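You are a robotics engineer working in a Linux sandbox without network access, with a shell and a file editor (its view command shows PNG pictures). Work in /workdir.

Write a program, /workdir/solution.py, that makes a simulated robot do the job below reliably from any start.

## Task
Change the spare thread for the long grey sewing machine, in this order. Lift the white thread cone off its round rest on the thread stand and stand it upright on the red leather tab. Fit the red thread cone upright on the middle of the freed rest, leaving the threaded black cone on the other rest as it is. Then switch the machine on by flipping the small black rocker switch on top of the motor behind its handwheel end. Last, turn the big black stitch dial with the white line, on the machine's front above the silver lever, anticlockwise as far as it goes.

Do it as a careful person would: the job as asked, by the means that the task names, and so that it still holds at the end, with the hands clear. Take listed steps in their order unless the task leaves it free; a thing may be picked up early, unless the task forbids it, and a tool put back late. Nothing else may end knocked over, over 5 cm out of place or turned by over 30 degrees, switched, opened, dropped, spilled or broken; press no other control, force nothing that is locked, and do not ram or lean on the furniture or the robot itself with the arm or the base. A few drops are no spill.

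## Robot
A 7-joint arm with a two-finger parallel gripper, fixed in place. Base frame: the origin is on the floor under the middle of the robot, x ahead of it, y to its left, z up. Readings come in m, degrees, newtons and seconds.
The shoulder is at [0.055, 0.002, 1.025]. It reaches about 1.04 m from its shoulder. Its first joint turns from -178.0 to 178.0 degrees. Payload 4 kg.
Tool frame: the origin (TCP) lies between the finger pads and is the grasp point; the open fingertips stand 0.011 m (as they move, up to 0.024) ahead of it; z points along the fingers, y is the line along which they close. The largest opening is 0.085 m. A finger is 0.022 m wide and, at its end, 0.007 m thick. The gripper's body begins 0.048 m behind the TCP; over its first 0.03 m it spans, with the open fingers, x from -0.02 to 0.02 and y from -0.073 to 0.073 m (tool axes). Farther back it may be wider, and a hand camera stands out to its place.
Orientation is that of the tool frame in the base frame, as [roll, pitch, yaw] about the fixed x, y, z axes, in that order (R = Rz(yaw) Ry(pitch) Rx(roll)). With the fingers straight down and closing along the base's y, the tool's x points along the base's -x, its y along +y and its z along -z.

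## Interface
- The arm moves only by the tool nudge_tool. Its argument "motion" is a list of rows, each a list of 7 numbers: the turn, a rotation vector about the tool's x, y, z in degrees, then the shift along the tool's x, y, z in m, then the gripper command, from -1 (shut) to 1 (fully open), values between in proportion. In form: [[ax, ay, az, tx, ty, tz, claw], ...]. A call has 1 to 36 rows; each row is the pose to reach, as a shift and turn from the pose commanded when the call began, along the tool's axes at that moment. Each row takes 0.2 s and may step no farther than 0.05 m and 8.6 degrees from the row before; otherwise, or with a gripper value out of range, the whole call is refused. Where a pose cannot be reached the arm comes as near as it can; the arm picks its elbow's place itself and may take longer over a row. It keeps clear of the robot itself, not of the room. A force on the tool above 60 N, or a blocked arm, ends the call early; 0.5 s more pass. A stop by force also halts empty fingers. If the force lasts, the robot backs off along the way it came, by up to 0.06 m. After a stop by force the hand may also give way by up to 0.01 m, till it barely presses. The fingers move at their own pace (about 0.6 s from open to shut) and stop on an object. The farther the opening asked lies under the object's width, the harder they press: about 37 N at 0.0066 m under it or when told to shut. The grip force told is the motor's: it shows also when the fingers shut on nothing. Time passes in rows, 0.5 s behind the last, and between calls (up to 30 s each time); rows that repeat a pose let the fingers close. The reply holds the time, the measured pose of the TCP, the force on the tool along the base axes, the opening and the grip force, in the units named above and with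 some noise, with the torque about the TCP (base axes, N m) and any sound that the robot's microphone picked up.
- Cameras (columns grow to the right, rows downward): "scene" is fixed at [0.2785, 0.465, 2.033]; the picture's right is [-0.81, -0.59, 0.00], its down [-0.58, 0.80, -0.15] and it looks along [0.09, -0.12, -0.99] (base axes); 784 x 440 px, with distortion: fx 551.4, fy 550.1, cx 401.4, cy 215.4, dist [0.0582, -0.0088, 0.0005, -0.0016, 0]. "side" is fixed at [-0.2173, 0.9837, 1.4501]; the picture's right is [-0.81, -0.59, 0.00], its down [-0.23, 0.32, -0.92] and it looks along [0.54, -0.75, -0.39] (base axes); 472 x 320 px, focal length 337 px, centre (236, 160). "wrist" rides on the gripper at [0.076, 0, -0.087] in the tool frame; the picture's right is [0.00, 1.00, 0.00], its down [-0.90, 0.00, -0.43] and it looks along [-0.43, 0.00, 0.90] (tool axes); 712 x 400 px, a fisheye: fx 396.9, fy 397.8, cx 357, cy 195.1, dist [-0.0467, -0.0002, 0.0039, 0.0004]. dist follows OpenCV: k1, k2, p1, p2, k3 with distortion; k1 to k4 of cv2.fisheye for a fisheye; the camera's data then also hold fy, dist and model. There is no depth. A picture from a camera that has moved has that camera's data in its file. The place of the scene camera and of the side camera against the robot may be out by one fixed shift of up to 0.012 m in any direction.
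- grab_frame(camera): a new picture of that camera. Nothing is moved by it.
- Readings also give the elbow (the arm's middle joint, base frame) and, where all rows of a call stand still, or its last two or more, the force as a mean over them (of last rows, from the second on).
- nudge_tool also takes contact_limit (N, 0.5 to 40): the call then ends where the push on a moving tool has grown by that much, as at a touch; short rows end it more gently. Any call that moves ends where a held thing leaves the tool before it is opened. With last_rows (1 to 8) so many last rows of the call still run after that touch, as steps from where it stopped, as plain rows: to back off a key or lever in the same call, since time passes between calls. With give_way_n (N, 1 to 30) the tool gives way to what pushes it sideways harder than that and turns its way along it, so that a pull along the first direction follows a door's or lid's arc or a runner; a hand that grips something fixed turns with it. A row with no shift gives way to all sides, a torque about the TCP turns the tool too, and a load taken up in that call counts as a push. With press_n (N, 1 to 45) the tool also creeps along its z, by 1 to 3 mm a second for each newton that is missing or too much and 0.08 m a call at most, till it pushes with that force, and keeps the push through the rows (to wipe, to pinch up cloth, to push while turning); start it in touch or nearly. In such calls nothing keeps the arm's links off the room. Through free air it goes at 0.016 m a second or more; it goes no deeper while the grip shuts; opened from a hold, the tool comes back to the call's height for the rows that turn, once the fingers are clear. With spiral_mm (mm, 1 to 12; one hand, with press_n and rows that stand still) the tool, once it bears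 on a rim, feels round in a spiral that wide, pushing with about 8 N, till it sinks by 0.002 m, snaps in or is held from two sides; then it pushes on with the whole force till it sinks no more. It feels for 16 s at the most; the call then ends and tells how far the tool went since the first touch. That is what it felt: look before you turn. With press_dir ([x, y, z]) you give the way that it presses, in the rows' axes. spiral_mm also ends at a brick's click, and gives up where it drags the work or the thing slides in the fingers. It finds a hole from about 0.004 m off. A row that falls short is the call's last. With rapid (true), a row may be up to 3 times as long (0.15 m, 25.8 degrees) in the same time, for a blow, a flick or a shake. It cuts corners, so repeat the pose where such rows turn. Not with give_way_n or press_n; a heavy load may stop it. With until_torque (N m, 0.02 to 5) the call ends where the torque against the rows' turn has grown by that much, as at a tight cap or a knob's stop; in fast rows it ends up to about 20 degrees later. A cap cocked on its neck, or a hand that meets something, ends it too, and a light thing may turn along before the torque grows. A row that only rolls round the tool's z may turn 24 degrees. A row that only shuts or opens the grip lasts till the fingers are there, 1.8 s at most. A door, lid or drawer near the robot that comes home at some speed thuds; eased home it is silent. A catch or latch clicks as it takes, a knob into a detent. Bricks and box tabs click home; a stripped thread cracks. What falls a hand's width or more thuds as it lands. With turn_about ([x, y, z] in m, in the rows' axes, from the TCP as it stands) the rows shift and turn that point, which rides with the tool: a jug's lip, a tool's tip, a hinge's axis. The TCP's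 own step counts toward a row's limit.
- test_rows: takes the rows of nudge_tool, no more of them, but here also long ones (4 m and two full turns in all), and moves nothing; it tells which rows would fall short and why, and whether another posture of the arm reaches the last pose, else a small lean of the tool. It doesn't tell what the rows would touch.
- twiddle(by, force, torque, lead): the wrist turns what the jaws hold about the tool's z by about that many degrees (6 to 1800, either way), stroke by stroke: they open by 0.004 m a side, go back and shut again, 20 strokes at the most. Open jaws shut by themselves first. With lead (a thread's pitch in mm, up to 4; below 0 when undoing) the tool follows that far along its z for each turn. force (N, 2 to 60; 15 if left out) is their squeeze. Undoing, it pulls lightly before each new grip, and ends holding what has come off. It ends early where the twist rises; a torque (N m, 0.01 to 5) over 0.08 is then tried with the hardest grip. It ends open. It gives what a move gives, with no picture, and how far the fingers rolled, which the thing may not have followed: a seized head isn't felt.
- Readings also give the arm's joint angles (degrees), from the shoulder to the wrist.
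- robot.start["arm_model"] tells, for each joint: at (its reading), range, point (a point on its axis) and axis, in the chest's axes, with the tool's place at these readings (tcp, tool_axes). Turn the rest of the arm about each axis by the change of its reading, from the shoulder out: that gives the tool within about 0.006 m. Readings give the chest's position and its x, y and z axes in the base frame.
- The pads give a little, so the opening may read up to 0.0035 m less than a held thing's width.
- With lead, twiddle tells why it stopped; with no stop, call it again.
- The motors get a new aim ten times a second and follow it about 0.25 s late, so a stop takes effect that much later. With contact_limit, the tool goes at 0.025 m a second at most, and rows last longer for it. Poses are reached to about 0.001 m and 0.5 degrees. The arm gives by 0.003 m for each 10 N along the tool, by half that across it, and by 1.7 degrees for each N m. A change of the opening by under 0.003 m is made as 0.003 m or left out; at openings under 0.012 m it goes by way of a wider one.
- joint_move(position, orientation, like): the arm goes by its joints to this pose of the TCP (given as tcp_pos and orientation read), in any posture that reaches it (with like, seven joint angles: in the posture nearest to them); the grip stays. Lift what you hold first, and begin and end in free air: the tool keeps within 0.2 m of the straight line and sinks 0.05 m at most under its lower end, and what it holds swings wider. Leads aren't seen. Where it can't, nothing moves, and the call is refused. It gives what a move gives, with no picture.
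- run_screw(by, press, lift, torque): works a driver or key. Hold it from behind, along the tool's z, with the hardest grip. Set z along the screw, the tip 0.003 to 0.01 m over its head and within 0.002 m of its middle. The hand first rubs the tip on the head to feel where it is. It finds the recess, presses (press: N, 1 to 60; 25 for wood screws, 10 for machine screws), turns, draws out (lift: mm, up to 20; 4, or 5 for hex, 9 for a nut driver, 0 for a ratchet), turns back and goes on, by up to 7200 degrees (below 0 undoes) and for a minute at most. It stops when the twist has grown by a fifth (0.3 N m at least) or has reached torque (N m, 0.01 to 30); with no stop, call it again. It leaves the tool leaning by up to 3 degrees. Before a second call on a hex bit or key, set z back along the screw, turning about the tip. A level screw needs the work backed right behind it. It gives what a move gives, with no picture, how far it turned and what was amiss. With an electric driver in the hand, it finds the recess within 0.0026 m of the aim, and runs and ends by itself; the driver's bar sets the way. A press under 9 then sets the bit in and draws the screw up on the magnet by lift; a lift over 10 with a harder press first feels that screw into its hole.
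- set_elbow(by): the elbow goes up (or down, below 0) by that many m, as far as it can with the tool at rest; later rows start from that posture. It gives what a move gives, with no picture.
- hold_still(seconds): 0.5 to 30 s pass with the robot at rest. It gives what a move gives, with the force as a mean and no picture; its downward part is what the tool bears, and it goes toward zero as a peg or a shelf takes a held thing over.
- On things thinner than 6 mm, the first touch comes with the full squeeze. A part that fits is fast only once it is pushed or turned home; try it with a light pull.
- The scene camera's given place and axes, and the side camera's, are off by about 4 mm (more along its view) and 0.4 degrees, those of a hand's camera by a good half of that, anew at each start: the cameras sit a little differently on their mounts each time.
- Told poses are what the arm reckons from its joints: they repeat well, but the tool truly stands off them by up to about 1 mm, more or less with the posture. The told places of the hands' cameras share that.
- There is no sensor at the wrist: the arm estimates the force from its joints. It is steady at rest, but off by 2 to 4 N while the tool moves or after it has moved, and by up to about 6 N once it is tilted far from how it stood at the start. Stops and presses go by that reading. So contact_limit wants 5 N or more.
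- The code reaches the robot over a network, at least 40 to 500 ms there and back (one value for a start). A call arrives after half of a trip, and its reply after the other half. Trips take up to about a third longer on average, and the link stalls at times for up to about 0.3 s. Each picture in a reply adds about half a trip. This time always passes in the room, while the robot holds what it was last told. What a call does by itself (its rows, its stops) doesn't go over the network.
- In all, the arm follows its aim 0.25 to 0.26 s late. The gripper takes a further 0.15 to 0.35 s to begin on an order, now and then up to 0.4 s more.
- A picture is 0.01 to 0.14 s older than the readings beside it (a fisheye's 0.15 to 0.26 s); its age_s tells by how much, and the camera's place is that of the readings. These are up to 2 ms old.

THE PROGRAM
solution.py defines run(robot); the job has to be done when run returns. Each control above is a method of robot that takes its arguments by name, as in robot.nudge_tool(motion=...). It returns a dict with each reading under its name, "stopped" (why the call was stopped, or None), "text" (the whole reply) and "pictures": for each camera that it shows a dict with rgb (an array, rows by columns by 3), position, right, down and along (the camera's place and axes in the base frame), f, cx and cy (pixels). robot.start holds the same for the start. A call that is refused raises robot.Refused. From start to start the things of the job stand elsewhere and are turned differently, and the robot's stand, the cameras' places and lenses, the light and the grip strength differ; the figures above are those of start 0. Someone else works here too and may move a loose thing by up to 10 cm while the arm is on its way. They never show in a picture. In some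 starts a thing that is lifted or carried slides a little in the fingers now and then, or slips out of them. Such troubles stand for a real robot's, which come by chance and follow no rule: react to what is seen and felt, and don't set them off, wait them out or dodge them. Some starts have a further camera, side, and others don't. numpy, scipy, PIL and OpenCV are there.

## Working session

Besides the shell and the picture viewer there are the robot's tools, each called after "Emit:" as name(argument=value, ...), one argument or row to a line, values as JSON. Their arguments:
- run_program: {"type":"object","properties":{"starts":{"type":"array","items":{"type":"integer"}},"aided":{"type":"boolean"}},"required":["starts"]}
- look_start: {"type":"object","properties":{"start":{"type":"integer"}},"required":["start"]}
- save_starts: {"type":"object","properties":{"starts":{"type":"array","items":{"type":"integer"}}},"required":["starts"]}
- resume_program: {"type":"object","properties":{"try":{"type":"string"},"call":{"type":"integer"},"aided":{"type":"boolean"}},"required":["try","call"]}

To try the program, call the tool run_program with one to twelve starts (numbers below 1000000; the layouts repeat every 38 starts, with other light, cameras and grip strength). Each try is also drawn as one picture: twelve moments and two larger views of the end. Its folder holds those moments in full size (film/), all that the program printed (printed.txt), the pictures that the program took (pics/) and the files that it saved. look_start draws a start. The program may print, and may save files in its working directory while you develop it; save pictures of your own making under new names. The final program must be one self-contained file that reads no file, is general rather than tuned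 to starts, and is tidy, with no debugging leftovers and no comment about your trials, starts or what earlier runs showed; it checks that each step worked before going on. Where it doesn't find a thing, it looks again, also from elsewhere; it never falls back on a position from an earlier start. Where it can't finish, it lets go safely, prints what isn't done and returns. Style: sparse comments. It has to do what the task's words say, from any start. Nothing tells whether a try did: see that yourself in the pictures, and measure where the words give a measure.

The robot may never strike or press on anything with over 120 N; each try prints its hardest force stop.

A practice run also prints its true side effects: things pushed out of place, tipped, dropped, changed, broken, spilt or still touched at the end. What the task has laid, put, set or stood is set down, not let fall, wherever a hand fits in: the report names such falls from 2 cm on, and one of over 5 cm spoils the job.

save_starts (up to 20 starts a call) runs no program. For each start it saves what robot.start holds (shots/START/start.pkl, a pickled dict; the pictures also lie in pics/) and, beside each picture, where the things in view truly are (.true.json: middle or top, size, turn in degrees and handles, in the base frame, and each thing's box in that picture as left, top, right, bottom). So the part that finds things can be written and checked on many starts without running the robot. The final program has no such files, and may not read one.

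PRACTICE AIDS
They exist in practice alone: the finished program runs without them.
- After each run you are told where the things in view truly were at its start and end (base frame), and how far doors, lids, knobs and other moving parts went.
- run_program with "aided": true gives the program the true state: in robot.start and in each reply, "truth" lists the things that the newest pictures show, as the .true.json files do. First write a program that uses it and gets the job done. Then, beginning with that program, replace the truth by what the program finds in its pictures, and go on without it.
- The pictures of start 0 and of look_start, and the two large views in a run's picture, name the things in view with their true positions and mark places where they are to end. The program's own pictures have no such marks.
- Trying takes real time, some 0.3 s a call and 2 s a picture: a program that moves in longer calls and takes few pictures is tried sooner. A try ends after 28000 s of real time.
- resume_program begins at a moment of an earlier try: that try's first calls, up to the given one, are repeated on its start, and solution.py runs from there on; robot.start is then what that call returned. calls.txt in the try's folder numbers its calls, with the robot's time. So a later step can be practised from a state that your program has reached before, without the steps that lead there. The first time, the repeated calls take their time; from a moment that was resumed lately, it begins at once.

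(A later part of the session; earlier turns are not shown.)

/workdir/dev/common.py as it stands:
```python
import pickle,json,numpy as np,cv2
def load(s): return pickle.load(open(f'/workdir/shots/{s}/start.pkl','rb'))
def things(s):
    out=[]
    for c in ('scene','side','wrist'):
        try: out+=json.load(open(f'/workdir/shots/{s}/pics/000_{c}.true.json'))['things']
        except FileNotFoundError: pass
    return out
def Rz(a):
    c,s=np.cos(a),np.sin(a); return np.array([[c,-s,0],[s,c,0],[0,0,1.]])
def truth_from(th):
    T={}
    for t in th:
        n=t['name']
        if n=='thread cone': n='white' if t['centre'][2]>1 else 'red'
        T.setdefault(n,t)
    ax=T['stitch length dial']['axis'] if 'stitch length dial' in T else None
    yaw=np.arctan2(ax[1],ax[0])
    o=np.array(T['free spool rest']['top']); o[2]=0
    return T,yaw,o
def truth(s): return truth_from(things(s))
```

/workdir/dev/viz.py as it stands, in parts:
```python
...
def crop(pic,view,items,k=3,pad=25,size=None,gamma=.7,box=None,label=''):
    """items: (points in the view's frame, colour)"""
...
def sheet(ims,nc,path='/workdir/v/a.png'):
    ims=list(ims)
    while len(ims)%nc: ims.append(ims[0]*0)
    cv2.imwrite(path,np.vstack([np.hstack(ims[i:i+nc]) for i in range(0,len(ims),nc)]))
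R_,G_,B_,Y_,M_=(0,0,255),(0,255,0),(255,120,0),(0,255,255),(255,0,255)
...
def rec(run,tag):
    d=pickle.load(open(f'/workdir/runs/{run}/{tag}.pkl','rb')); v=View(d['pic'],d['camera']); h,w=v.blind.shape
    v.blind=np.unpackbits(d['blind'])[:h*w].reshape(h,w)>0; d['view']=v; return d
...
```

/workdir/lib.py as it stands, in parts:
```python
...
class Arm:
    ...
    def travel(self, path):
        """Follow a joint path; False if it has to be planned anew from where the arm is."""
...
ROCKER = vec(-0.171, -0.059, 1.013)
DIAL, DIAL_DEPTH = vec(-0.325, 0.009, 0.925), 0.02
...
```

View /workdir/runs/015_start19/film.png

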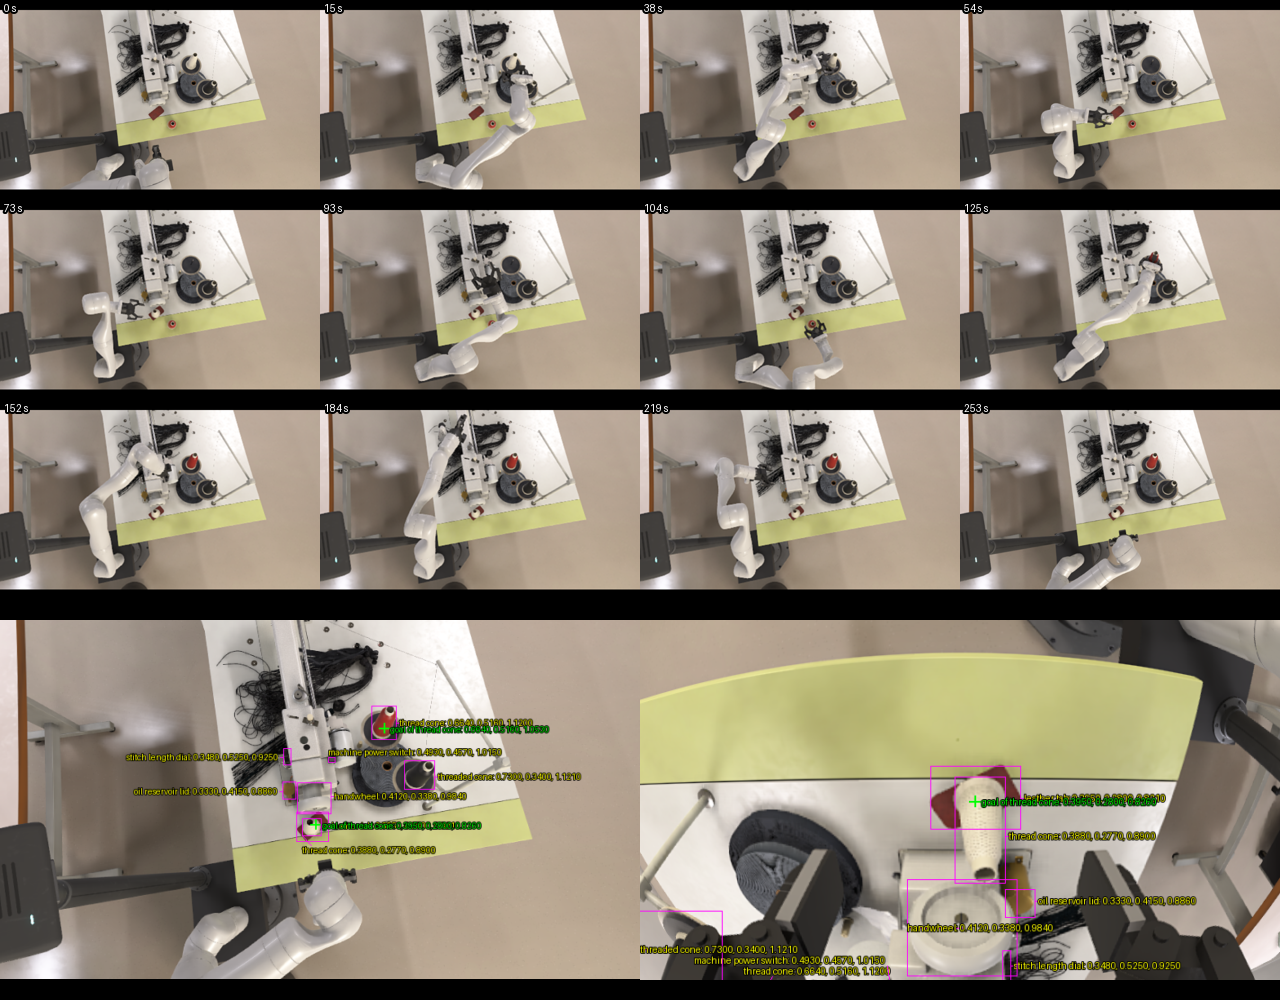

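```bash
cd /workdir && grep -n "find_rocker\|read_rocker" runs/015_start*/log.txt | cut -c1-150; python3 - <<'E'
import sys; sys.path.insert(0,'dev')
from viz import *
ims=[]
for tag,P in (('wrist18',DIAL),('wrist19',DIAL),('wrist16',ROCKER),('wrist17',ROCKER)):
    d=rec('015_start11',tag)
    ims.append(crop(d['pic'],d['view'],[(P[None],G_)],pad=90 if P is DIAL else 50,size=(300,300),label=tag))
sheet(ims,4)
E
```

```text
runs/015_start1/log.txt:44: 154.0   find_rocker wrist12 share 0.93 = [-170.3,-57.5,1013.0] [0.0s]
runs/015_start1/log.txt:45: 154.0   read_rocker wrist12 share 0.00 = False [0.0s]
runs/015_start1/log.txt:49: 181.8   find_rocker wrist13 share 0.93 = [-170.6,-57.1,1013.0] [0.0s]
runs/015_start1/log.txt:50: 181.8   read_rocker wrist13 share 0.00 = True [0.0s]
runs/015_start11/log.txt:61: 163.6   find_rocker wrist16 share 0.95 = [-171.0,-58.2,1013.0] [0.0s]
runs/015_start11/log.txt:62: 163.6   read_rocker wrist16 share 0.00 = False [0.0s]
runs/015_start11/log.txt:66: 190.1   find_rocker wrist17 share 1.00 = [-170.8,-57.7,1013.0] [0.0s]
runs/015_start11/log.txt:67: 190.1   read_rocker wrist17 share 0.00 = True [0.0s]
runs/015_start16/log.txt:42: 133.8   find_rocker wrist12 share 0.95 = [-171.4,-59.5,1013.0] [0.0s]
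runs/015_start16/log.txt:43: 133.8   read_rocker wrist12 share 0.00 = False [0.0s]
runs/015_start16/log.txt:47: 153.6   find_rocker wrist13 share 0.95 = [-171.3,-59.6,1013.0] [0.0s]
runs/015_start16/log.txt:48: 153.6   read_rocker wrist13 share 0.00 = True [0.0s]
runs/015_start18/log.txt:42: 136.1   find_rocker wrist12 share 1.00 = [-173.1,-59.6,1013.0] [0.1s]
runs/015_start18/log.txt:43: 136.1   read_rocker wrist12 share 0.00 = False [0.0s]
runs/015_start18/log.txt:47: 157.7   find_rocker wrist13 share 0.95 = [-173.8,-59.6,1013.0] [0.0s]
runs/015_start18/log.txt:48: 157.7   read_rocker wrist13 share 0.00 = True [0.0s]
runs/015_start19/log.txt:43: 143.5   find_rocker wrist12 share 0.93 = [-170.5,-59.3,1013.0] [0.0s]
runs/015_start19/log.txt:44: 143.5   read_rocker wrist12 share 0.00 = False [0.0s]
runs/015_start19/log.txt:48: 168.2   find_rocker wrist13 share 0.86 = [-171.6,-59.4,1013.0] [0.0s]
runs/015_start19/log.txt:49: 168.2   read_rocker wrist13 share 0.00 = None [0.0s]
runs/015_start19/log.txt:51: 175.4   find_rocker wrist14 share 0.84 = [-170.6,-59.6,1013.0] [0.0s]
runs/015_start19/log.txt:52: 175.4   read_rocker wrist14 share 0.00 = True [0.0s]
runs/015_start3/log.txt:43: 129.8   find_rocker wrist12 share 0.93 = [-171.3,-58.0,1013.0] [0.0s]
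runs/015_start3/log.txt:44: 129.8   read_rocker wrist12 share 0.00 = False [0.0s]
runs/015_start3/log.txt:48: 149.0   find_rocker wrist13 share 0.93 = [-171.0,-58.5,1013.0] [0.0s]
runs/015_start3/log.txt:49: 149.0   read_rocker wrist13 share 0.00 = True [0.0s]
```

View /workdir/v/a.png

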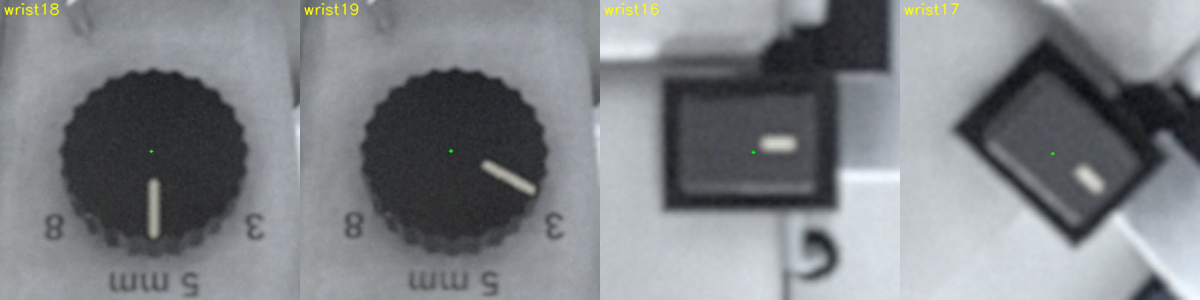

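Emit:
run_program(
  starts=[14,17,20,21,22,23,24,25],
  aided=true,
)

```text
start 14: the program ran to its end; ended at 301 s after 142 calls; force stops 0; side effects: none; picture: runs/016_start14/film.png
truly, at the start (base frame, m): thread cone middle [0.564, 0.566, 1.12], turned 90.0 degrees; leather tab middle [0.247, 0.339, 0.821], turned -123.0 degrees; thread cone middle [0.468, 0.206, 0.887], turned 104.0 degrees; free spool rest top [0.564, 0.566, 1.053], turned 90.0 degrees; machine power switch middle [0.393, 0.507, 1.015], turned to -12.0 degrees (shut -12.0, open 12.0); stitch length dial middle [0.248, 0.575, 0.925], turned to 60.0 degrees (shut 0.0, open 120.0); handwheel middle [0.312, 0.388, 0.984], turned to 0.0 degrees (shut 0.0, open 360.0)
truly, at the end (base frame, m): thread cone middle [0.246, 0.339, 0.89], turned 74.0 degrees; leather tab middle [0.246, 0.339, 0.821], turned -123.0 degrees; thread cone middle [0.562, 0.566, 1.12], turned 79.0 degrees; free spool rest top [0.564, 0.566, 1.053], turned 90.0 degrees; machine power switch middle [0.393, 0.507, 1.015], turned to 12.0 degrees (shut -12.0, open 12.0); stitch length dial middle [0.248, 0.575, 0.925], turned to -0.0 degrees (shut 0.0, open 120.0); handwheel middle [0.312, 0.388, 0.984], turned to 0.0 degrees (shut 0.0, open 360.0); threaded cone middle [0.63, 0.39, 1.121], turned 90.0 degrees; oil reservoir lid middle [0.233, 0.465, 0.886], turned to -0.0 degrees (shut 0.0, open 110.0); winder tension knob middle [0.346, 0.634, 1.077], turned to 90.0 degrees (shut 0.0, open 180.0); sewing thread middle [0.64, 0.503, 1.248]
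truly, parts that move: machine power switch turns from -12 (shut) to 12 (open) degrees: -12 at the start, -12 to 12 on the way, 12 at the end; stitch length dial turns from 0 (shut) to 120 (open) degrees: 60 at the start, -0 to 60 on the way, -0 at the end; handwheel turns from 0 (shut) to 360 (open) degrees: 0 at the start, 0 to 0 on the way, 0 at the end; oil reservoir lid turns from 0 (shut) to 110 (open) degrees: -0 at the start, -0 to -0 on the way, -0 at the end; reverse lever turns from 0 (shut) to 22 (open) degrees: -0 at the start, -0 to -0 on the way, -0 at the end; winder tension knob turns from 0 (shut) to 180 (open) degrees: 90 at the start, 90 to 90 on the way, 90 at the end; bobbin winder latch turns from 0 (shut) to 46 (open) degrees: 0 at the start, 0 to 0 on the way, 0 at the end
All steps are done.

start 17: the program ran to its end; ended at 228 s after 123 calls; force stops 0; side effects: none; picture: runs/016_start17/film.png
truly, at the start (base frame, m): thread cone middle [0.564, 0.566, 1.12], turned 90.0 degrees; leather tab middle [0.147, 0.222, 0.821], turned 42.0 degrees; thread cone middle [0.254, 0.351, 0.887], turned 88.0 degrees; free spool rest top [0.564, 0.566, 1.053], turned 90.0 degrees; machine power switch middle [0.393, 0.507, 1.015], turned to -12.0 degrees (shut -12.0, open 12.0); stitch length dial middle [0.248, 0.575, 0.925], turned to 60.0 degrees (shut 0.0, open 120.0); handwheel middle [0.312, 0.388, 0.984], turned to 0.0 degrees (shut 0.0, open 360.0)
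truly, at the end (base frame, m): thread cone middle [0.147, 0.223, 0.89], turned -106.0 degrees; leather tab middle [0.147, 0.222, 0.821], turned 42.0 degrees; thread cone middle [0.565, 0.568, 1.12], turned 13.0 degrees; free spool rest top [0.564, 0.566, 1.053], turned 90.0 degrees; machine power switch middle [0.393, 0.507, 1.015], turned to 12.0 degrees (shut -12.0, open 12.0); stitch length dial middle [0.248, 0.575, 0.925], turned to 1.0 degrees (shut 0.0, open 120.0); handwheel middle [0.312, 0.388, 0.984], turned to 0.0 degrees (shut 0.0, open 360.0); threaded cone middle [0.63, 0.39, 1.121], turned 90.0 degrees; oil reservoir lid middle [0.233, 0.465, 0.886], turned to -0.0 degrees (shut 0.0, open 110.0); winder tension knob middle [0.346, 0.634, 1.077], turned to 90.0 degrees (shut 0.0, open 180.0); sewing thread middle [0.64, 0.503, 1.248]
truly, parts that move: machine power switch turns from -12 (shut) to 12 (open) degrees: -12 at the start, -12 to 12 on the way, 12 at the end; stitch length dial turns from 0 (shut) to 120 (open) degrees: 60 at the start, 1 to 60 on the way, 1 at the end; handwheel turns from 0 (shut) to 360 (open) degrees: 0 at the start, 0 to 0 on the way, 0 at the end; oil reservoir lid turns from 0 (shut) to 110 (open) degrees: -0 at the start, -0 to -0 on the way, -0 at the end; winder tension knob turns from 0 (shut) to 180 (open) degrees: 90 at the start, 90 to 90 on the way, 90 at the end; reverse lever turns from 0 (shut) to 22 (open) degrees: -0 at the start, -0 to -0 on the way, -0 at the end; bobbin winder latch turns from 0 (shut) to 46 (open) degrees: 0 at the start, 0 to 0 on the way, 0 at the end
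All steps are done.

start 20: the program ran to its end; ended at 233 s after 121 calls; force stops 0; side effects: none; picture: runs/016_start20/film.png
truly, at the start (base frame, m): thread cone middle [0.714, 0.416, 1.12], turned 90.0 degrees; leather tab middle [0.273, 0.11, 0.821], turned -172.0 degrees; thread cone middle [0.443, 0.133, 0.887], turned -132.0 degrees; free spool rest top [0.714, 0.416, 1.053], turned 90.0 degrees; machine power switch middle [0.543, 0.357, 1.015], turned to -12.0 degrees (shut -12.0, open 12.0); stitch length dial middle [0.398, 0.425, 0.925], turned to 60.0 degrees (shut 0.0, open 120.0); handwheel middle [0.462, 0.238, 0.984], turned to 0.0 degrees (shut 0.0, open 360.0); winder tension knob middle [0.496, 0.484, 1.077], turned to 90.0 degrees (shut 0.0, open 180.0); oil reservoir lid middle [0.383, 0.315, 0.886], turned to -0.0 degrees (shut 0.0, open 110.0); wound bobbin middle [0.472, 0.579, 1.05], turned 90.0 degrees
truly, at the end (base frame, m): thread cone middle [0.271, 0.117, 0.89], turned -8.0 degrees; leather tab middle [0.273, 0.109, 0.821], turned -172.0 degrees; thread cone middle [0.712, 0.417, 1.12], turned 167.0 degrees; free spool rest top [0.714, 0.416, 1.053], turned 90.0 degrees; machine power switch middle [0.543, 0.357, 1.015], turned to 12.0 degrees (shut -12.0, open 12.0); stitch length dial middle [0.398, 0.425, 0.925], turned to -0.0 degrees (shut 0.0, open 120.0); handwheel middle [0.462, 0.238, 0.984], turned to 0.0 degrees (shut 0.0, open 360.0); threaded cone middle [0.78, 0.24, 1.121], turned 90.0 degrees; oil reservoir lid middle [0.383, 0.315, 0.886], turned to -0.0 degrees (shut 0.0, open 110.0); winder tension knob middle [0.496, 0.484, 1.077], turned to 90.0 degrees (shut 0.0,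 open 180.0); sewing thread middle [0.79, 0.353, 1.248]; reverse lever middle [0.378, 0.425, 0.871], turned to -0.0 degrees (shut 0.0, open 22.0)
truly, parts that move: machine power switch turns from -12 (shut) to 12 (open) degrees: -12 at the start, -12 to 12 on the way, 12 at the end; stitch length dial turns from 0 (shut) to 120 (open) degrees: 60 at the start, -0 to 60 on the way, -0 at the end; handwheel turns from 0 (shut) to 360 (open) degrees: 0 at the start, 0 to 0 on the way, 0 at the end; winder tension knob turns from 0 (shut) to 180 (open) degrees: 90 at the start, 90 to 90 on the way, 90 at the end; oil reservoir lid turns from 0 (shut) to 110 (open) degrees: -0 at the start, -0 to -0 on the way, -0 at the end; reverse lever turns from 0 (shut) to 22 (open) degrees: -0 at the start, -0 to -0 on the way, -0 at the end; bobbin winder latch turns from 0 (shut) to 46 (open) degrees: 0 at the start, 0 to 0 on the way, 0 at the end
All steps are done.

start 21: the program ran to its end; ended at 273 s after 182 calls; force stops 0; side effects: none; picture: runs/016_start21/film.png
truly, at the start (base frame, m): thread cone middle [0.614, 0.516, 1.12], turned 90.0 degrees; leather tab middle [0.329, 0.299, 0.821], turned -99.0 degrees; thread cone middle [0.573, 0.131, 0.887], turned -50.0 degrees; free spool rest top [0.614, 0.516, 1.053], turned 90.0 degrees; machine power switch middle [0.442, 0.457, 1.015], turned to -12.0 degrees (shut -12.0, open 12.0); stitch length dial middle [0.298, 0.525, 0.925], turned to 60.0 degrees (shut 0.0, open 120.0); handwheel middle [0.362, 0.338, 0.984], turned to 0.0 degrees (shut 0.0, open 360.0); threaded cone middle [0.68, 0.34, 1.121], turned 90.0 degrees
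truly, at the end (base frame, m): thread cone middle [0.305, 0.295, 0.89], turned 140.0 degrees; leather tab middle [0.329, 0.299, 0.821], turned -99.0 degrees; thread cone middle [0.573, 0.131, 0.887], turned -50.0 degrees; free spool rest top [0.614, 0.516, 1.053], turned 90.0 degrees; machine power switch middle [0.442, 0.457, 1.015], turned to -12.0 degrees (shut -12.0, open 12.0); stitch length dial middle [0.298, 0.525, 0.925], turned to 60.0 degrees (shut 0.0, open 120.0); handwheel middle [0.362, 0.338, 0.984], turned to -0.5 degrees (shut 0.0, open 360.0); oil reservoir lid middle [0.283, 0.415, 0.886], turned to -0.0 degrees (shut 0.0, open 110.0); reverse lever middle [0.278, 0.525, 0.871], turned to -0.0 degrees (shut 0.0, open 22.0); cord offcut middle [0.52, 0.524, 0.822]; large webbing roll middle [0.645, 0.423, 0.831], turned -140.0 degrees; thin cord middle [0.295, 0.578, 0.824]; thin cord middle [0.294, 0.579, 0.823]; slate webbing roll middle [0.652, 0.445, 0.854], turned 90.0 degrees; thin cord middle [0.295, 0.584, 0.822]; thin cord middle [0.292, 0.587, 0.828]
truly, parts that move: machine power switch turns from -12 (shut) to 12 (open) degrees: -12 at the start, -12 to -12 on the way, -12 at the end; stitch length dial turns from 0 (shut) to 120 (open) degrees: 60 at the start, 60 to 60 on the way, 60 at the end; handwheel turns from 0 (shut) to 360 (open) degrees: 0 at the start, -0.5 to 0 on the way, -0.5 at the end; oil reservoir lid turns from 0 (shut) to 110 (open) degrees: -0 at the start, -0 to -0 on the way, -0 at the end; winder tension knob turns from 0 (shut) to 180 (open) degrees: 90 at the start, 90 to 90 on the way, 90 at the end; bobbin winder latch turns from 0 (shut) to 46 (open) degrees: 0 at the start, 0 to 0 on the way, 0 at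 the end; reverse lever turns from 0 (shut) to 22 (open) degrees: -0 at the start, -0 to -0 on the way, -0 at the end
Stopped: there is no clear way for the arm. Not done: standing the white cone on the leather tab; fitting the red cone on the rest; switching the machine on; turning the stitch dial to its stop; checking that both cones still stand in their places.

start 22: the program ran to its end; ended at 233 s after 124 calls; force stops 0; side effects: none; picture: runs/016_start22/film.png
truly, at the start (base frame, m): thread cone middle [0.835, -0.034, 1.12], turned 45.0 degrees; leather tab middle [0.317, -0.034, 0.821], turned 29.0 degrees; thread cone middle [0.421, 0.037, 0.887], turned 18.0 degrees; free spool rest top [0.835, -0.034, 1.053], turned 45.0 degrees; machine power switch middle [0.672, 0.046, 1.015], turned to -12.0 degrees (shut -12.0, open 12.0); stitch length dial middle [0.617, 0.196, 0.925], turned to 60.0 degrees (shut 0.0, open 120.0); handwheel middle [0.53, 0.018, 0.984], turned to 0.0 degrees (shut 0.0, open 360.0); threaded cone middle [0.757, -0.205, 1.121], turned 45.0 degrees
truly, at the end (base frame, m): thread cone middle [0.32, -0.035, 0.89], turned 134.0 degrees; leather tab middle [0.317, -0.034, 0.821], turned 29.0 degrees; thread cone middle [0.836, -0.034, 1.12], turned 29.0 degrees; free spool rest top [0.835, -0.034, 1.053], turned 45.0 degrees; machine power switch middle [0.672, 0.045, 1.015], turned to 12.0 degrees (shut -12.0, open 12.0); stitch length dial middle [0.617, 0.196, 0.925], turned to -0.0 degrees (shut 0.0, open 120.0); handwheel middle [0.53, 0.018, 0.984], turned to 0.0 degrees (shut 0.0, open 360.0); threaded cone middle [0.757, -0.205, 1.121], turned 45.0 degrees; oil reservoir lid middle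 [0.529, 0.129, 0.886], turned to -0.0 degrees (shut 0.0, open 110.0); winder tension knob middle [0.729, 0.169, 1.077], turned to 90.0 degrees (shut 0.0, open 180.0); sewing thread middle [0.844, -0.132, 1.248]
truly, parts that move: machine power switch turns from -12 (shut) to 12 (open) degrees: -12 at the start, -12 to 12 on the way, 12 at the end; stitch length dial turns from 0 (shut) to 120 (open) degrees: 60 at the start, -0 to 60 on the way, -0 at the end; handwheel turns from 0 (shut) to 360 (open) degrees: 0 at the start, 0 to 0 on the way, 0 at the end; oil reservoir lid turns from 0 (shut) to 110 (open) degrees: -0 at the start, -0 to -0 on the way, -0 at the end; winder tension knob turns from 0 (shut) to 180 (open) degrees: 90 at the start, 90 to 90 on the way, 90 at the end; reverse lever turns from 0 (shut) to 22 (open) degrees: -0 at the start, -0 to -0 on the way, -0 at the end; bobbin winder latch turns from 0 (shut) to 46 (open) degrees: 0 at the start, 0 to 0 on the way, 0 at the end; foot pressure screw turns from 0 (shut) to 240 (open) degrees: 120 at the start, 120 to 120 on the way, 120 at the end
All steps are done.

start 23: the program ran to its end; ended at 225 s after 120 calls; force stops 0; side effects: none; picture: runs/016_start23/film.png
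truly, at the start (base frame, m): thread cone middle [0.799, 0.001, 1.12], turned 45.0 degrees; leather tab middle [0.397, 0.158, 0.821], turned 139.0 degrees; thread cone middle [0.407, -0.054, 0.887], turned 48.0 degrees; free spool rest top [0.799, 0.001, 1.053], turned 45.0 degrees; machine power switch middle [0.636, 0.081, 1.015], turned to -12.0 degrees (shut -12.0, open 12.0); stitch length dial middle [0.582, 0.231, 0.925], turned to 60.0 degrees (shut 0.0, open 120.0); handwheel middle [0.495, 0.054, 0.984], turned to 0.0 degrees (shut 0.0, open 360.0); winder tension knob middle [0.693, 0.204, 1.077], turned to 90.0 degrees (shut 0.0, open 180.0); oil reservoir lid middle [0.493, 0.164, 0.886], turned to -0.0 degrees (shut 0.0, open 110.0)
truly, at the end (base frame, m): thread cone middle [0.396, 0.16, 0.89], turned 24.0 degrees; leather tab middle [0.397, 0.158, 0.821], turned 139.0 degrees; thread cone middle [0.798, 0.002, 1.12], turned -11.0 degrees; free spool rest top [0.799, 0.001, 1.053], turned 45.0 degrees; machine power switch middle [0.637, 0.08, 1.015], turned to 12.0 degrees (shut -12.0, open 12.0); stitch length dial middle [0.582, 0.231, 0.925], turned to 0.7 degrees (shut 0.0, open 120.0); handwheel middle [0.495, 0.054, 0.984], turned to 0.0 degrees (shut 0.0, open 360.0); threaded cone middle [0.721, -0.17, 1.121], turned 45.0 degrees; oil reservoir lid middle [0.493, 0.164, 0.886], turned to -0.0 degrees (shut 0.0, open 110.0); winder tension knob middle [0.693, 0.204, 1.077], turned to 90.0 degrees (shut 0.0, open 180.0); sewing thread middle [0.808, -0.097, 1.248]
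truly, parts that move: machine power switch turns from -12 (shut) to 12 (open) degrees: -12 at the start, -12 to 12 on the way, 12 at the end; stitch length dial turns from 0 (shut) to 120 (open) degrees: 60 at the start, 0.7 to 60 on the way, 0.7 at the end; handwheel turns from 0 (shut) to 360 (open) degrees: 0 at the start, 0 to 0 on the way, 0 at the end; winder tension knob turns from 0 (shut) to 180 (open) degrees: 90 at the start, 90 to 90 on the way, 90 at the end; oil reservoir lid turns from 0 (shut) to 110 (open) degrees: -0 at the start, -0 to -0 on the way, -0 at the end; bobbin winder latch turns from 0 (shut) to 46 (open) degrees: 0 at the start, 0 to 0 on the way, 0 at the end; reverse lever turns from 0 (shut) to 22 (open) degrees: -0 at the start, -0 to -0 on the way, -0 at the end
All steps are done.

start 24: the program ran to its end; ended at 256 s after 134 calls; force stops 0; side effects: none; picture: runs/016_start24/film.png
truly, at the start (base frame, m): thread cone middle [0.566, -0.064, 1.12], turned 0.0 degrees; leather tab middle [0.199, 0.347, 0.821], turned -156.0 degrees; thread cone middle [0.338, 0.173, 0.888], turned 16.0 degrees; free spool rest top [0.566, -0.064, 1.053], turned 0.0 degrees; machine power switch middle [0.507, 0.107, 1.015], turned to -12.0 degrees (shut -12.0, open 12.0); stitch length dial middle [0.575, 0.252, 0.925], turned to 60.0 degrees (shut 0.0, open 120.0); sewing thread middle [0.503, -0.14, 1.248]; threaded cone middle [0.39, -0.13, 1.121], turned 0.0 degrees; handwheel middle [0.388, 0.188, 0.984], turned to -0.0 degrees (shut 0.0, open 360.0); winder tension knob middle [0.634, 0.154, 1.077], turned to 90.0 degrees (shut 0.0, open 180.0)
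truly, at the end (base frame, m): thread cone middle [0.2, 0.348, 0.89], turned 59.0 degrees; leather tab middle [0.199, 0.347, 0.821], turned -156.0 degrees; thread cone middle [0.567, -0.064, 1.12], turned -14.0 degrees; free spool rest top [0.566, -0.064, 1.053], turned 0.0 degrees; machine power switch middle [0.507, 0.107, 1.015], turned to 12.0 degrees (shut -12.0, open 12.0); stitch length dial middle [0.575, 0.252, 0.925], turned to 0.1 degrees (shut 0.0, open 120.0); handwheel middle [0.388, 0.188, 0.984], turned to -0.1 degrees (shut 0.0, open 360.0); threaded cone middle [0.39, -0.13, 1.121], turned 0.0 degrees; oil reservoir lid middle [0.465, 0.267, 0.886], turned to -0.0 degrees (shut 0.0, open 110.0); winder tension knob middle [0.634, 0.154, 1.077], turned to 90.0 degrees (shut 0.0, open 180.0); sewing thread middle [0.503, -0.14, 1.248]; reverse lever middle [0.575, 0.272, 0.871], turned to -0.0 degrees (shut 0.0, open 22.0); wound bobbin middle [0.729, 0.178, 1.05], turned 0.0 degrees
truly, parts that move: machine power switch turns from -12 (shut) to 12 (open) degrees: -12 at the start, -12 to 12 on the way, 12 at the end; stitch length dial turns from 0 (shut) to 120 (open) degrees: 60 at the start, 0 to 60.1 on the way, 0.1 at the end; handwheel turns from 0 (shut) to 360 (open) degrees: -0 at the start, -0.1 to -0 on the way, -0.1 at the end; winder tension knob turns from 0 (shut) to 180 (open) degrees: 90 at the start, 90 to 90 on the way, 90 at the end; oil reservoir lid turns from 0 (shut) to 110 (open) degrees: -0 at the start, -0 to -0 on the way, -0 at the end; reverse lever turns from 0 (shut) to 22 (open) degrees: -0 at the start, -0 to -0 on the way, -0 at the end; bobbin winder latch turns from 0 (shut) to 46 (open) degrees: 0 at the start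, 0 to 0 on the way, 0 at the end
All steps are done.

start 25: the program ran to its end; ended at 240 s after 115 calls; force stops 0; side effects: none; picture: runs/016_start25/film.png
truly, at the start (base frame, m): thread cone middle [0.664, 0.566, 1.12], turned 90.0 degrees; leather tab middle [0.466, 0.2, 0.821], turned -21.0 degrees; thread cone middle [0.287, 0.382, 0.887], turned 31.0 degrees; free spool rest top [0.664, 0.566, 1.053], turned 90.0 degrees; machine power switch middle [0.493, 0.507, 1.015], turned to -12.0 degrees (shut -12.0, open 12.0); stitch length dial middle [0.348, 0.575, 0.925], turned to 60.0 degrees (shut 0.0, open 120.0)
truly, at the end (base frame, m): thread cone middle [0.467, 0.2, 0.89], turned 134.0 degrees; leather tab middle [0.466, 0.2, 0.821], turned -21.0 degrees; thread cone middle [0.665, 0.565, 1.12], turned 61.0 degrees; free spool rest top [0.664, 0.566, 1.053], turned 90.0 degrees; machine power switch middle [0.493, 0.507, 1.015], turned to 12.0 degrees (shut -12.0, open 12.0); stitch length dial middle [0.348, 0.575, 0.925], turned to 0.4 degrees (shut 0.0, open 120.0); handwheel middle [0.412, 0.388, 0.984], turned to 0.0 degrees (shut 0.0, open 360.0); threaded cone middle [0.73, 0.39, 1.121], turned 90.0 degrees; oil reservoir lid middle [0.333, 0.465, 0.886], turned to -0.0 degrees (shut 0.0, open 110.0); winder tension knob middle [0.446, 0.634, 1.077], turned to 90.0 degrees (shut 0.0, open 180.0); sewing thread middle [0.74, 0.503, 1.248]
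truly, parts that move: machine power switch turns from -12 (shut) to 12 (open) degrees: -12 at the start, -12 to 12 on the way, 12 at the end; stitch length dial turns from 0 (shut) to 120 (open) degrees: 60 at the start, 0.4 to 60 on the way, 0.4 at the end; handwheel turns from 0 (shut) to 360 (open) degrees: 0 at the start, 0 to 0 on the way, 0 at the end; oil reservoir lid turns from 0 (shut) to 110 (open) degrees: -0 at the start, -0 to -0 on the way, -0 at the end; winder tension knob turns from 0 (shut) to 180 (open) degrees: 90 at the start, 90 to 90 on the way, 90 at the end; reverse lever turns from 0 (shut) to 22 (open) degrees: -0 at the start, -0 to -0 on the way, -0 at the end; bobbin winder latch turns from 0 (shut) to 46 (open) degrees: 0 at the start, 0 to 0 on the way, 0 at the end
All steps are done.
```

```bash
cd /workdir && sed 's/the force on the tool changed by as much as was asked.*\[\]/touch/; s/ \[[0-9.]*s\]//' runs/016_start21/log.txt | cut -c1-160 | head -110
```

```text
   0.0   fit_bench  share 0.86 = [619.1,504.7,-0.6]@0.0
   0.0   find_cone  red share 0.83 = [-40.5,-386.1,820.0]@0.0
   0.0   find_tab  share 1.00 = [-285.2,-217.1,823.0]@169.8
   6.0   travel len 1.0 legs 1 to [-225.7,-329.5,1157.9] z [-0.15  0.56 -0.82] = True
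   7.1   fit_bench wrist02 share 0.95 = [-1.3,6.7,0.0]@-0.3
  10.4   travel len 1.0 legs 1 to [-28.6,-106.2,1231.3] z [ 0.21  0.8  -0.57] = True
  11.5   find_cone wrist03 white share 0.94 = [-1.5,0.8,1053.0]@0.0
  11.5   find_rest wrist03 share 0.96 = [-1.1,0.9,1053.0]
  11.5 bench [614.3,515.6,0.0]@-0.3 tab in base [328.0,299.9,823.0]@169.6 red in base [571.9,129.7,820.0]@-0.3
  11.5 > pick white
  22.0   travel len 1.6 legs 1 to [-46.9,-81.2,1136.5] z [ 0.47  0.81 -0.34] = True
  23.1   find_cone wrist04 white share 0.89 = [-0.1,-0.1,1053.0]@0.0
  25.5   find_cone wrist05 white share 0.89 = [-0.4,0.3,1053.0]@0.0
  29.5   hold gap 0.0465 force 36.1 in tool [-47.9,-0.1,18.1] = None
  32.8 > put 
  32.8   travel len 2.5 legs 2 to [-1.2,-0.0,1203.6] z [ 0.47  0.81 -0.34] = False
  32.8   travel len 2.7 legs 3 to [-1.2,-0.0,1203.6] z [ 0.47  0.81 -0.34] = False
  32.8   travel len 2.6 legs 3 to [-1.2,-0.0,1203.6] z [ 0.47  0.81 -0.34] = False
  32.8   travel len 2.9 legs 4 to [-1.2,-0.0,1203.6] z [ 0.47  0.81 -0.34] = False
  32.8   travel len 2.7 legs 3 to [-1.2,-0.0,1203.6] z [ 0.47  0.81 -0.34] = False
  32.8   travel len 2.6 legs 3 to [-1.2,-0.0,1203.6] z [ 0.47  0.81 -0.34] = False
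  32.8 !! put Failed there is no clear way for the arm
  32.8 > put_back 
  32.8 > put 
  37.1   travel len 0.3 legs 1 to [-0.6,-0.3,1204.3] z [ 0.47  0.81 -0.34] = True
  38.2   find_cone wrist06 red share 0.00 = None
  38.2   find_tab wrist06 share 0.00 = None
  38.2   find_cone scene07 red share 0.79 = [-40.5,-386.0,820.0]@0.0
  38.2   find_tab scene07 share 1.00 = [-285.3,-217.2,823.0]@169.8
  48.7   * stopped in row 14: touch F [0.0, 0.7, 0.5] M [0.01, 0.1, -0.13] z 1.1043
  50.1   * stopped in row 4: touch F [0.1, 0.8, 1.3] M [-0.08, 0.16, -0.15] z 1.1043
  50.1   lower spot [-0.4,0.3,1053.0] foot [0.2,0.7,1053.1]@-0.0 F [0.1 0.8 1.3] = True
  55.6 > pick white
  60.6   travel len 0.2 legs 1 to [-46.6,-80.3,1137.6] z [ 0.47  0.82 -0.34] = True
  61.7   find_cone wrist08 white share 0.89 = [0.4,-0.0,1053.0]@0.0
  64.1   find_cone wrist09 white share 0.89 = [0.4,0.3,1053.0]@0.0
  68.1   hold gap 0.0467 force 34.6 in tool [-46.2,-0.1,17.1] = None
  71.5   * gap 0.0467 -> 0.0428
  71.5 > put 
  71.5   travel len 2.8 legs 4 to [0.4,-0.5,1202.7] z [ 0.47  0.81 -0.34] = False
  81.3   travel len 2.8 legs 4 to [-348.7,-261.5,991.1] z [-0.24  0.91 -0.34] = True
  82.4   find_cone wrist10 red share 0.00 = None
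  82.4   find_tab wrist10 share 0.00 = None
  82.4   find_cone scene11 red share 0.82 = [-40.6,-386.1,820.0]@0.0
  82.4   find_tab scene11 share 1.00 = [-287.0,-218.0,823.0]@171.0
  95.2   * stopped in row 14: touch F [1.1, 0.4, -0.5] M [0.18, 0.34, 0.08] z 0.8902
  96.4   * stopped in row 3: touch F [0.8, 0.7, 0.0] M [0.14, 0.34, 0.06] z 0.8902
  96.4   lower spot [-307.7,-220.8,823.0] foot [-307.5,-221.4,821.4]@45.0 F [0.8 0.7 0. ] = True
 102.8   find_cone wrist12 white share 0.90 = [-306.3,-220.5,821.5]@0.0
 102.8   find_tab wrist12 share 0.70 = [-284.9,-220.7,823.0]@-8.2
 102.8   seated white = False
 102.8 > pick white
 107.6   travel len 0.5 legs 1 to [-258.9,-301.7,905.7] z [-0.47  0.82 -0.34] = True
 108.7   find_cone wrist13 white share 0.97 = [-306.1,-220.6,821.5]@0.0
 111.2   find_cone wrist14 white share 0.97 = [-306.7,-220.2,821.5]@0.0
 114.8   hold gap 0.048 force 37.4 in tool [-46.5,-0.1,17.3] = None
 119.2   * gap 0.048 -> 0.0473
 119.2 > put 
 120.5   travel len 0.3 legs 1 to [-285.6,-286.9,976.3] z [-0.24  0.9  -0.35] = True
 121.6   find_cone wrist15 red share 0.00 = None
 121.6   find_tab wrist15 share 0.00 = None
 121.6   find_cone scene16 red share 0.83 = [-40.7,-386.1,820.0]@0.0
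 121.6   find_tab scene16 share 1.00 = [-285.7,-218.7,823.0]@170.2
 123.8   travel len 0.3 legs 1 to [-349.2,-263.5,976.3] z [-0.46  0.81 -0.35] = True
 124.9   find_cone wrist17 red share 0.00 = None
 124.9   find_tab wrist17 share 0.00 = None
 124.9   find_cone scene18 red share 0.84 = [-40.5,-386.3,820.0]@0.0
 124.9   find_tab scene18 share 0.94 = [-287.0,-217.9,823.0]@170.7
 138.0   * stopped in row 16: touch F [-0.9, 0.4, 1.2] M [-0.07, 0.02, -0.06] z 0.8718
 139.3   * stopped in row 4: touch F [-0.5, 1.1, 1.0] M [-0.11, 0.07, 0.05] z 0.8715
 139.3   lower spot [-307.7,-220.6,823.0] foot [-307.9,-220.1,818.4]@-0.2 F [-0.5  1.1  1. ] = True
 145.5   find_cone wrist19 white share 0.91 = [-306.8,-221.4,821.5]@0.0
 145.5   find_tab wrist19 share 0.76 = [-283.3,-217.4,823.0]@166.7
 145.5   seated white = False
 145.5 > pick white
 149.5   travel len 0.0 legs 1 to [-259.5,-302.8,905.3] z [-0.47  0.81 -0.34] = True
 150.5   find_cone wrist20 white share 0.93 = [-306.8,-221.4,821.5]@0.0
 153.0   find_cone wrist21 white share 0.97 = [-307.0,-221.3,821.5]@0.0
 157.1   hold gap 0.0473 force 36.6 in tool [-47.1,0.2,17.4] = None
 161.5   * gap 0.0473 -> 0.046
 161.5 > put 
 162.8   travel len 0.2 legs 1 to [-274.7,-286.0,979.9] z [-0.24  0.91 -0.35] = True
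 163.9   find_cone wrist22 red share 0.00 = None
 163.9   find_tab wrist22 share 0.00 = None
 163.9   find_cone scene23 red share 0.83 = [-40.7,-386.1,820.0]@0.0
 163.9   find_tab scene23 share 1.00 = [-285.7,-218.4,823.0]@170.0
 166.3   travel len 0.2 legs 1 to [-349.5,-263.1,980.1] z [-0.46  0.81 -0.35] = True
 167.4   find_cone wrist24 red share 0.00 = None
 167.4   find_tab wrist24 share 0.00 = None
 167.4   find_cone scene25 red share 0.82 = [-40.7,-386.1,820.0]@0.0
 167.4   find_tab scene25 share 0.94 = [-287.0,-217.9,823.0]@170.8
 180.8   * stopped in row 18: touch F [-2.1, -1.0, 0.4] M [0.12, 0.04, -0.35] z 0.8726
 182.0   * stopped in row 3: touch F [-0.2, -0.5, 0.9] M [0.04, 0.15, -0.11] z 0.8726
 182.0   lower spot [-307.7,-220.6,823.0] foot [-307.1,-220.8,815.9]@-0.2 F [-0.2 -0.5  0.9] = True
 188.3   find_cone wrist26 white share 0.93 = [-306.3,-221.3,821.5]@0.0
 188.3   find_tab wrist26 share 0.72 = [-283.5,-218.3,823.0]@167.0
 188.3   seated white = False
 188.3 > pick white
 192.3   travel len 0.0 legs 1 to [-259.7,-302.5,905.8] z [-0.47  0.81 -0.34] = True
 193.4   find_cone wrist27 white share 0.93 = [-306.4,-221.0,821.5]@0.0
 195.8   find_cone wrist28 white share 0.97 = [-306.5,-221.0,821.5]@0.0
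 200.1   hold gap 0.0465 force 37.4 in tool [-46.7,-0.0,17.1] = None
 204.5   * gap 0.0465 -> 0.0455
 204.5 > put 
 206.0   travel len 0.2 legs 1 to [-274.6,-286.6,977.7] z [-0.25  0.91 -0.34] = True
 207.0   find_cone wrist29 red share 0.00 = None
 207.0   find_tab wrist29 share 0.00 = None
 207.0   find_cone scene30 red share 0.83 = [-40.5,-386.1,820.0]@0.0
 207.0   find_tab scene30 share 1.00 = [-285.9,-219.0,823.0]@170.4
 209.2   travel len 0.2 legs 1 to [-349.5,-264.5,977.5] z [-0.47  0.81 -0.34] = True
```

View /workdir/runs/016_start21/film.png

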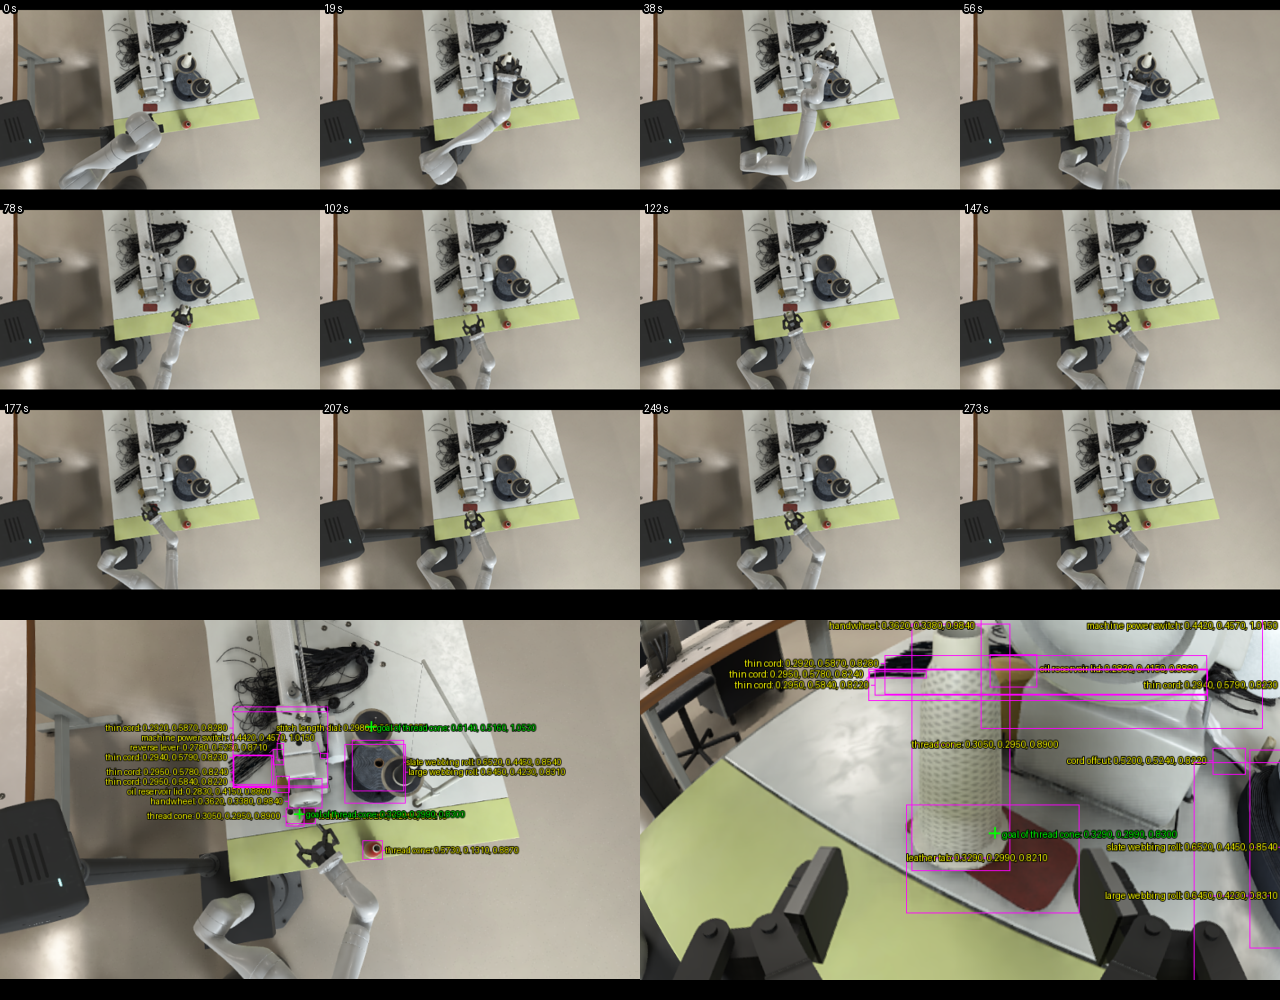

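```bash
cd /workdir && sed -n 10,32p runs/016_start21/calls.txt | cut -c1-260; sed -n 1,125p src/f_find.py; grep -c "travel.*= False" runs/01[056]_start*/log.txt | grep -v ":0"
```

```text
10 22.0 s joint_move
11 23.1 s hold_still
12 23.1 s grab_frame
13 24.5 s nudge_tool
14 25.5 s hold_still
15 25.6 s grab_frame
16 27.5 s nudge_tool
17 29.5 s nudge_tool
18 32.8 s nudge_tool
19 37.1 s joint_move
20 38.2 s hold_still
21 38.3 s grab_frame
22 38.4 s grab_frame
23 41.5 s nudge_tool
24 43.7 s nudge_tool
25 44.4 s nudge_tool
26 45.2 s nudge_tool
27 48.7 s nudge_tool
28 50.1 s nudge_tool
29 51.6 s nudge_tool
30 53.6 s nudge_tool
31 55.6 s nudge_tool
32 56.7 s nudge_tool


STRIP_X, STRIP_Y = (-0.572, 0.5), (-0.42, -0.267)
ROLL, ROLL_RADIUS = vec(0.031, -0.0915, TABLE), 0.124
OTHER_REST = vec(0.066, -0.176, REST_TOP)
TAB = vec(0.055, 0.03, 0.003)  # half length, half width, thickness
ROCKER = vec(-0.171, -0.059, 1.013)
DIAL, DIAL_DEPTH = vec(-0.325, 0.009, 0.925), 0.02
CONE_RADII = {"white": (0.0272, 0.0198), "red": (0.0293, 0.0223)}  # at the heights of CONE_LEVELS
CONE_LEVELS, FLANGE = (0.015, 0.095), 0.033
CONE_HULL = np.vstack([r * level(np.arange(0, 360, 15)) + h * Z
                       for h, r in ((0, FLANGE), (0.105, 0.024), (CONE_HEIGHT, 0.014))])


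def finger_outline(gap):
    tip, parts = fingertip(OPEN), []
    for s in (1, -1):
        y = s * gap / 2
        parts += [edge((0.0083, y + s * 0.001, tip), (0.0083, y + s * 0.006, tip), -Z, DARK, 10),
                  edge((0.007, y, tip), (-0.008, y, tip), -Z, DARK),
                  edge((-0.011, y, tip - 0.003), (-0.011, y, tip - 0.034), X, DARK, 20)]
    return joined(*parts)


def bench_outline(eye):
    (x0, x1), (y0, y1) = STRIP_X, STRIP_Y
    few = np.arange(0, 360, 30.0)
    return joined(edge((x0, y0, TABLE), (x1, y0, TABLE), Y, GREENER, 30),
                  edge((x0, y1, TABLE), (x1, y1, TABLE), -Y, GREENER, 50),
                  edge((x0, y0, TABLE), (x0, y1, TABLE), X, GREENER),
                  edge((x0 + 0.002, y1, TABLE), (x0 + 0.002, 0.1, TABLE), X, PALE, 20),
                  ring(ROLL, ROLL_RADIUS, DARK, np.arange(150, 300, 5.0)),
                  ring(vec(0.0375, -0.0705, 0.865), 0.0143, DARK, few),
                  ring(vec(-0.2441, -0.0118, 1.037), 0.0102, DARK, few),
                  ring(vec(-0.2487, 0.0132, 1.037), 0.0133, DARK, few),
                  ring(vec(-0.2526, -0.2015, 0.9835), 0.0068, DARK, few, turn(X, 90)),
                  ring(REST_TOP * Z, 0.0564, DARK, few), ring(OTHER_REST, 0.0564, DARK, few))


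def cone_outline(name, eye):
    (h0, h1), (r0, r1) = CONE_LEVELS, CONE_RADII[name]
    facing = np.degrees(np.arctan2(eye[1], eye[0]))
    half = np.degrees(np.arccos(np.clip((r0 + (r1 - r0) * (eye[2] - h0) / (h1 - h0)) / np.hypot(*eye[:2]), -1, 1)))
    front = facing + np.linspace(-half, half, 24)
    steep, body = eye[2] > 4 * np.hypot(*eye[:2]), REDDER if name == "red" else ANY
    parts = [ring(0.001 * Z, FLANGE, ANY, front if eye[2] > 0 else np.arange(0, 360, 15.0))]
    if steep:
        parts.append(ring(0.103 * Z, r1 - 0.0005, body, facing + np.arange(120, 241, 10.0)))
    if half < 150:
        parts += [edge(r0 * side + h0 * Z, r1 * side + h1 * Z, -side, body, 5 if steep else 14)
                  for side in level(facing + vec(half, -half))]
    if eye[2] > CONE_HEIGHT + 0.02:
        parts.append(ring(CONE_HEIGHT * Z, 0.01, DARK, np.arange(0, 360, 20.0)))
    else:
        parts.append(ring(CONE_HEIGHT * Z, 0.012, ANY, front[::3]))
    if name == "red":
        parts.append(ring(0.1217 * Z, 0.0131, -REDDER, front[1:-1:2]))
        if not steep:
            parts.append(ring(0.0108 * Z, 0.029, REDDER, front[2:-2:2]))
    return joined(*parts)


def find_mount(picture, told, gap):
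    """The hand camera's pose on the tool, from where the open fingers show."""
    view, outline = View(picture, told), finger_outline(gap)
    tries = [fit(view, lambda eye: outline, pose(d), (0.003, 0.003, 0.003, 0, 0, 0), (12, 8, 4, 2), 0.1)
             for d in (0 * Y, 0.003 * Y, -0.003 * Y)]
    T, share = max(tries, key=lambda t: t[1])
    return inverse(T) @ told if share > 0.85 else None


def find_bench(view):
    """The bench's rough pose, from its green strip and its dark webbing roll."""
    floor, patch = (np.stack([*np.meshgrid(a, a), np.zeros((len(a), len(a)))], -1)
                    for a in (np.arange(-160, 161) * 0.01, np.arange(-80, 81) * 0.01))
    colours, shown = view.read(floor + TABLE * Z)
    green = np.float32(ramp(colours[..., GREEN], 0.1, 0.22) * shown)
    dark = np.float32(ramp(-colours[..., LIGHT], 0.4, 0.75) * shown)
    best = 0.42, None
    for yaw in range(0, 360, 3):
        x, y, _ = np.moveaxis(patch @ turn(Z, yaw), -1, 0)
        off_strip = np.maximum.reduce([STRIP_X[0] - x, x - STRIP_X[1], STRIP_Y[0] - y, y - STRIP_Y[1]])
        off_roll = np.hypot(x - ROLL[0], y - ROLL[1]) - ROLL_RADIUS
        score = 0
        for seen, off, weight in ((green, off_strip, 0.7), (dark, off_roll, 0.3)):
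            inner, outer = off < 0, (off > 0) & (off < 0.06)
            score += weight * cv2.filter2D(seen, -1, np.float32(inner / inner.sum() - outer / outer.sum()))
        if score.max() > best[0]:
            best = score.max(), pose(floor.reshape(-1, 3)[score.argmax()], turn(Z, yaw))
    return best[1]


def fit_bench(view, T, freedom):
    """Tries places across the strip first, as its long edges settle all but the place along it."""
    for axis in (1, 0):
        T, share = max((fit(view, bench_outline, shifted(T, d * T[:3, axis]), freedom, (8, 5, 3, 2), needed=0.2)
                        for d in np.linspace(-0.035, 0.035, 11)), key=lambda t: t[1])
    return T if share > 0.45 else None


def placings(points, turns):
    poses = np.tile(np.eye(4), (len(points), len(turns), 1, 1))
    poses[..., :3, :3], poses[..., :3, 3] = turns, points[:, None]
    return poses.reshape(-1, 4, 4)


def grid(middle, radius, step):
    a = np.arange(-round(radius / step), round(radius / step) + 1) * step
    points = np.stack([*np.meshgrid(a, a), np.zeros((len(a), len(a)))], -1).reshape(-1, 3)
    return middle + points[np.linalg.norm(points, axis=1) <= radius]


def peaks(poses, scores, count, least):
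    """The best poses that are not alike."""
    scores, marks = scores.copy(), apply_each(poses, 0.05 * np.eye(3)).reshape(len(poses), 9)
    for _ in range(count):
        if len(scores) and scores.max() > least:
            k = scores.argmax()
            yield poses[k]
            scores[np.linalg.norm(marks - marks[k], axis=1) < 0.02] = 0


def coloured(name, colours):
    if name == "red":
        return ramp(colours[..., RED], 0.25, 0.45)
runs/010_start0/log.txt:1
runs/010_start1/log.txt:1
runs/016_start14/log.txt:1
runs/016_start17/log.txt:4
runs/016_start20/log.txt:2
runs/016_start21/log.txt:7
```

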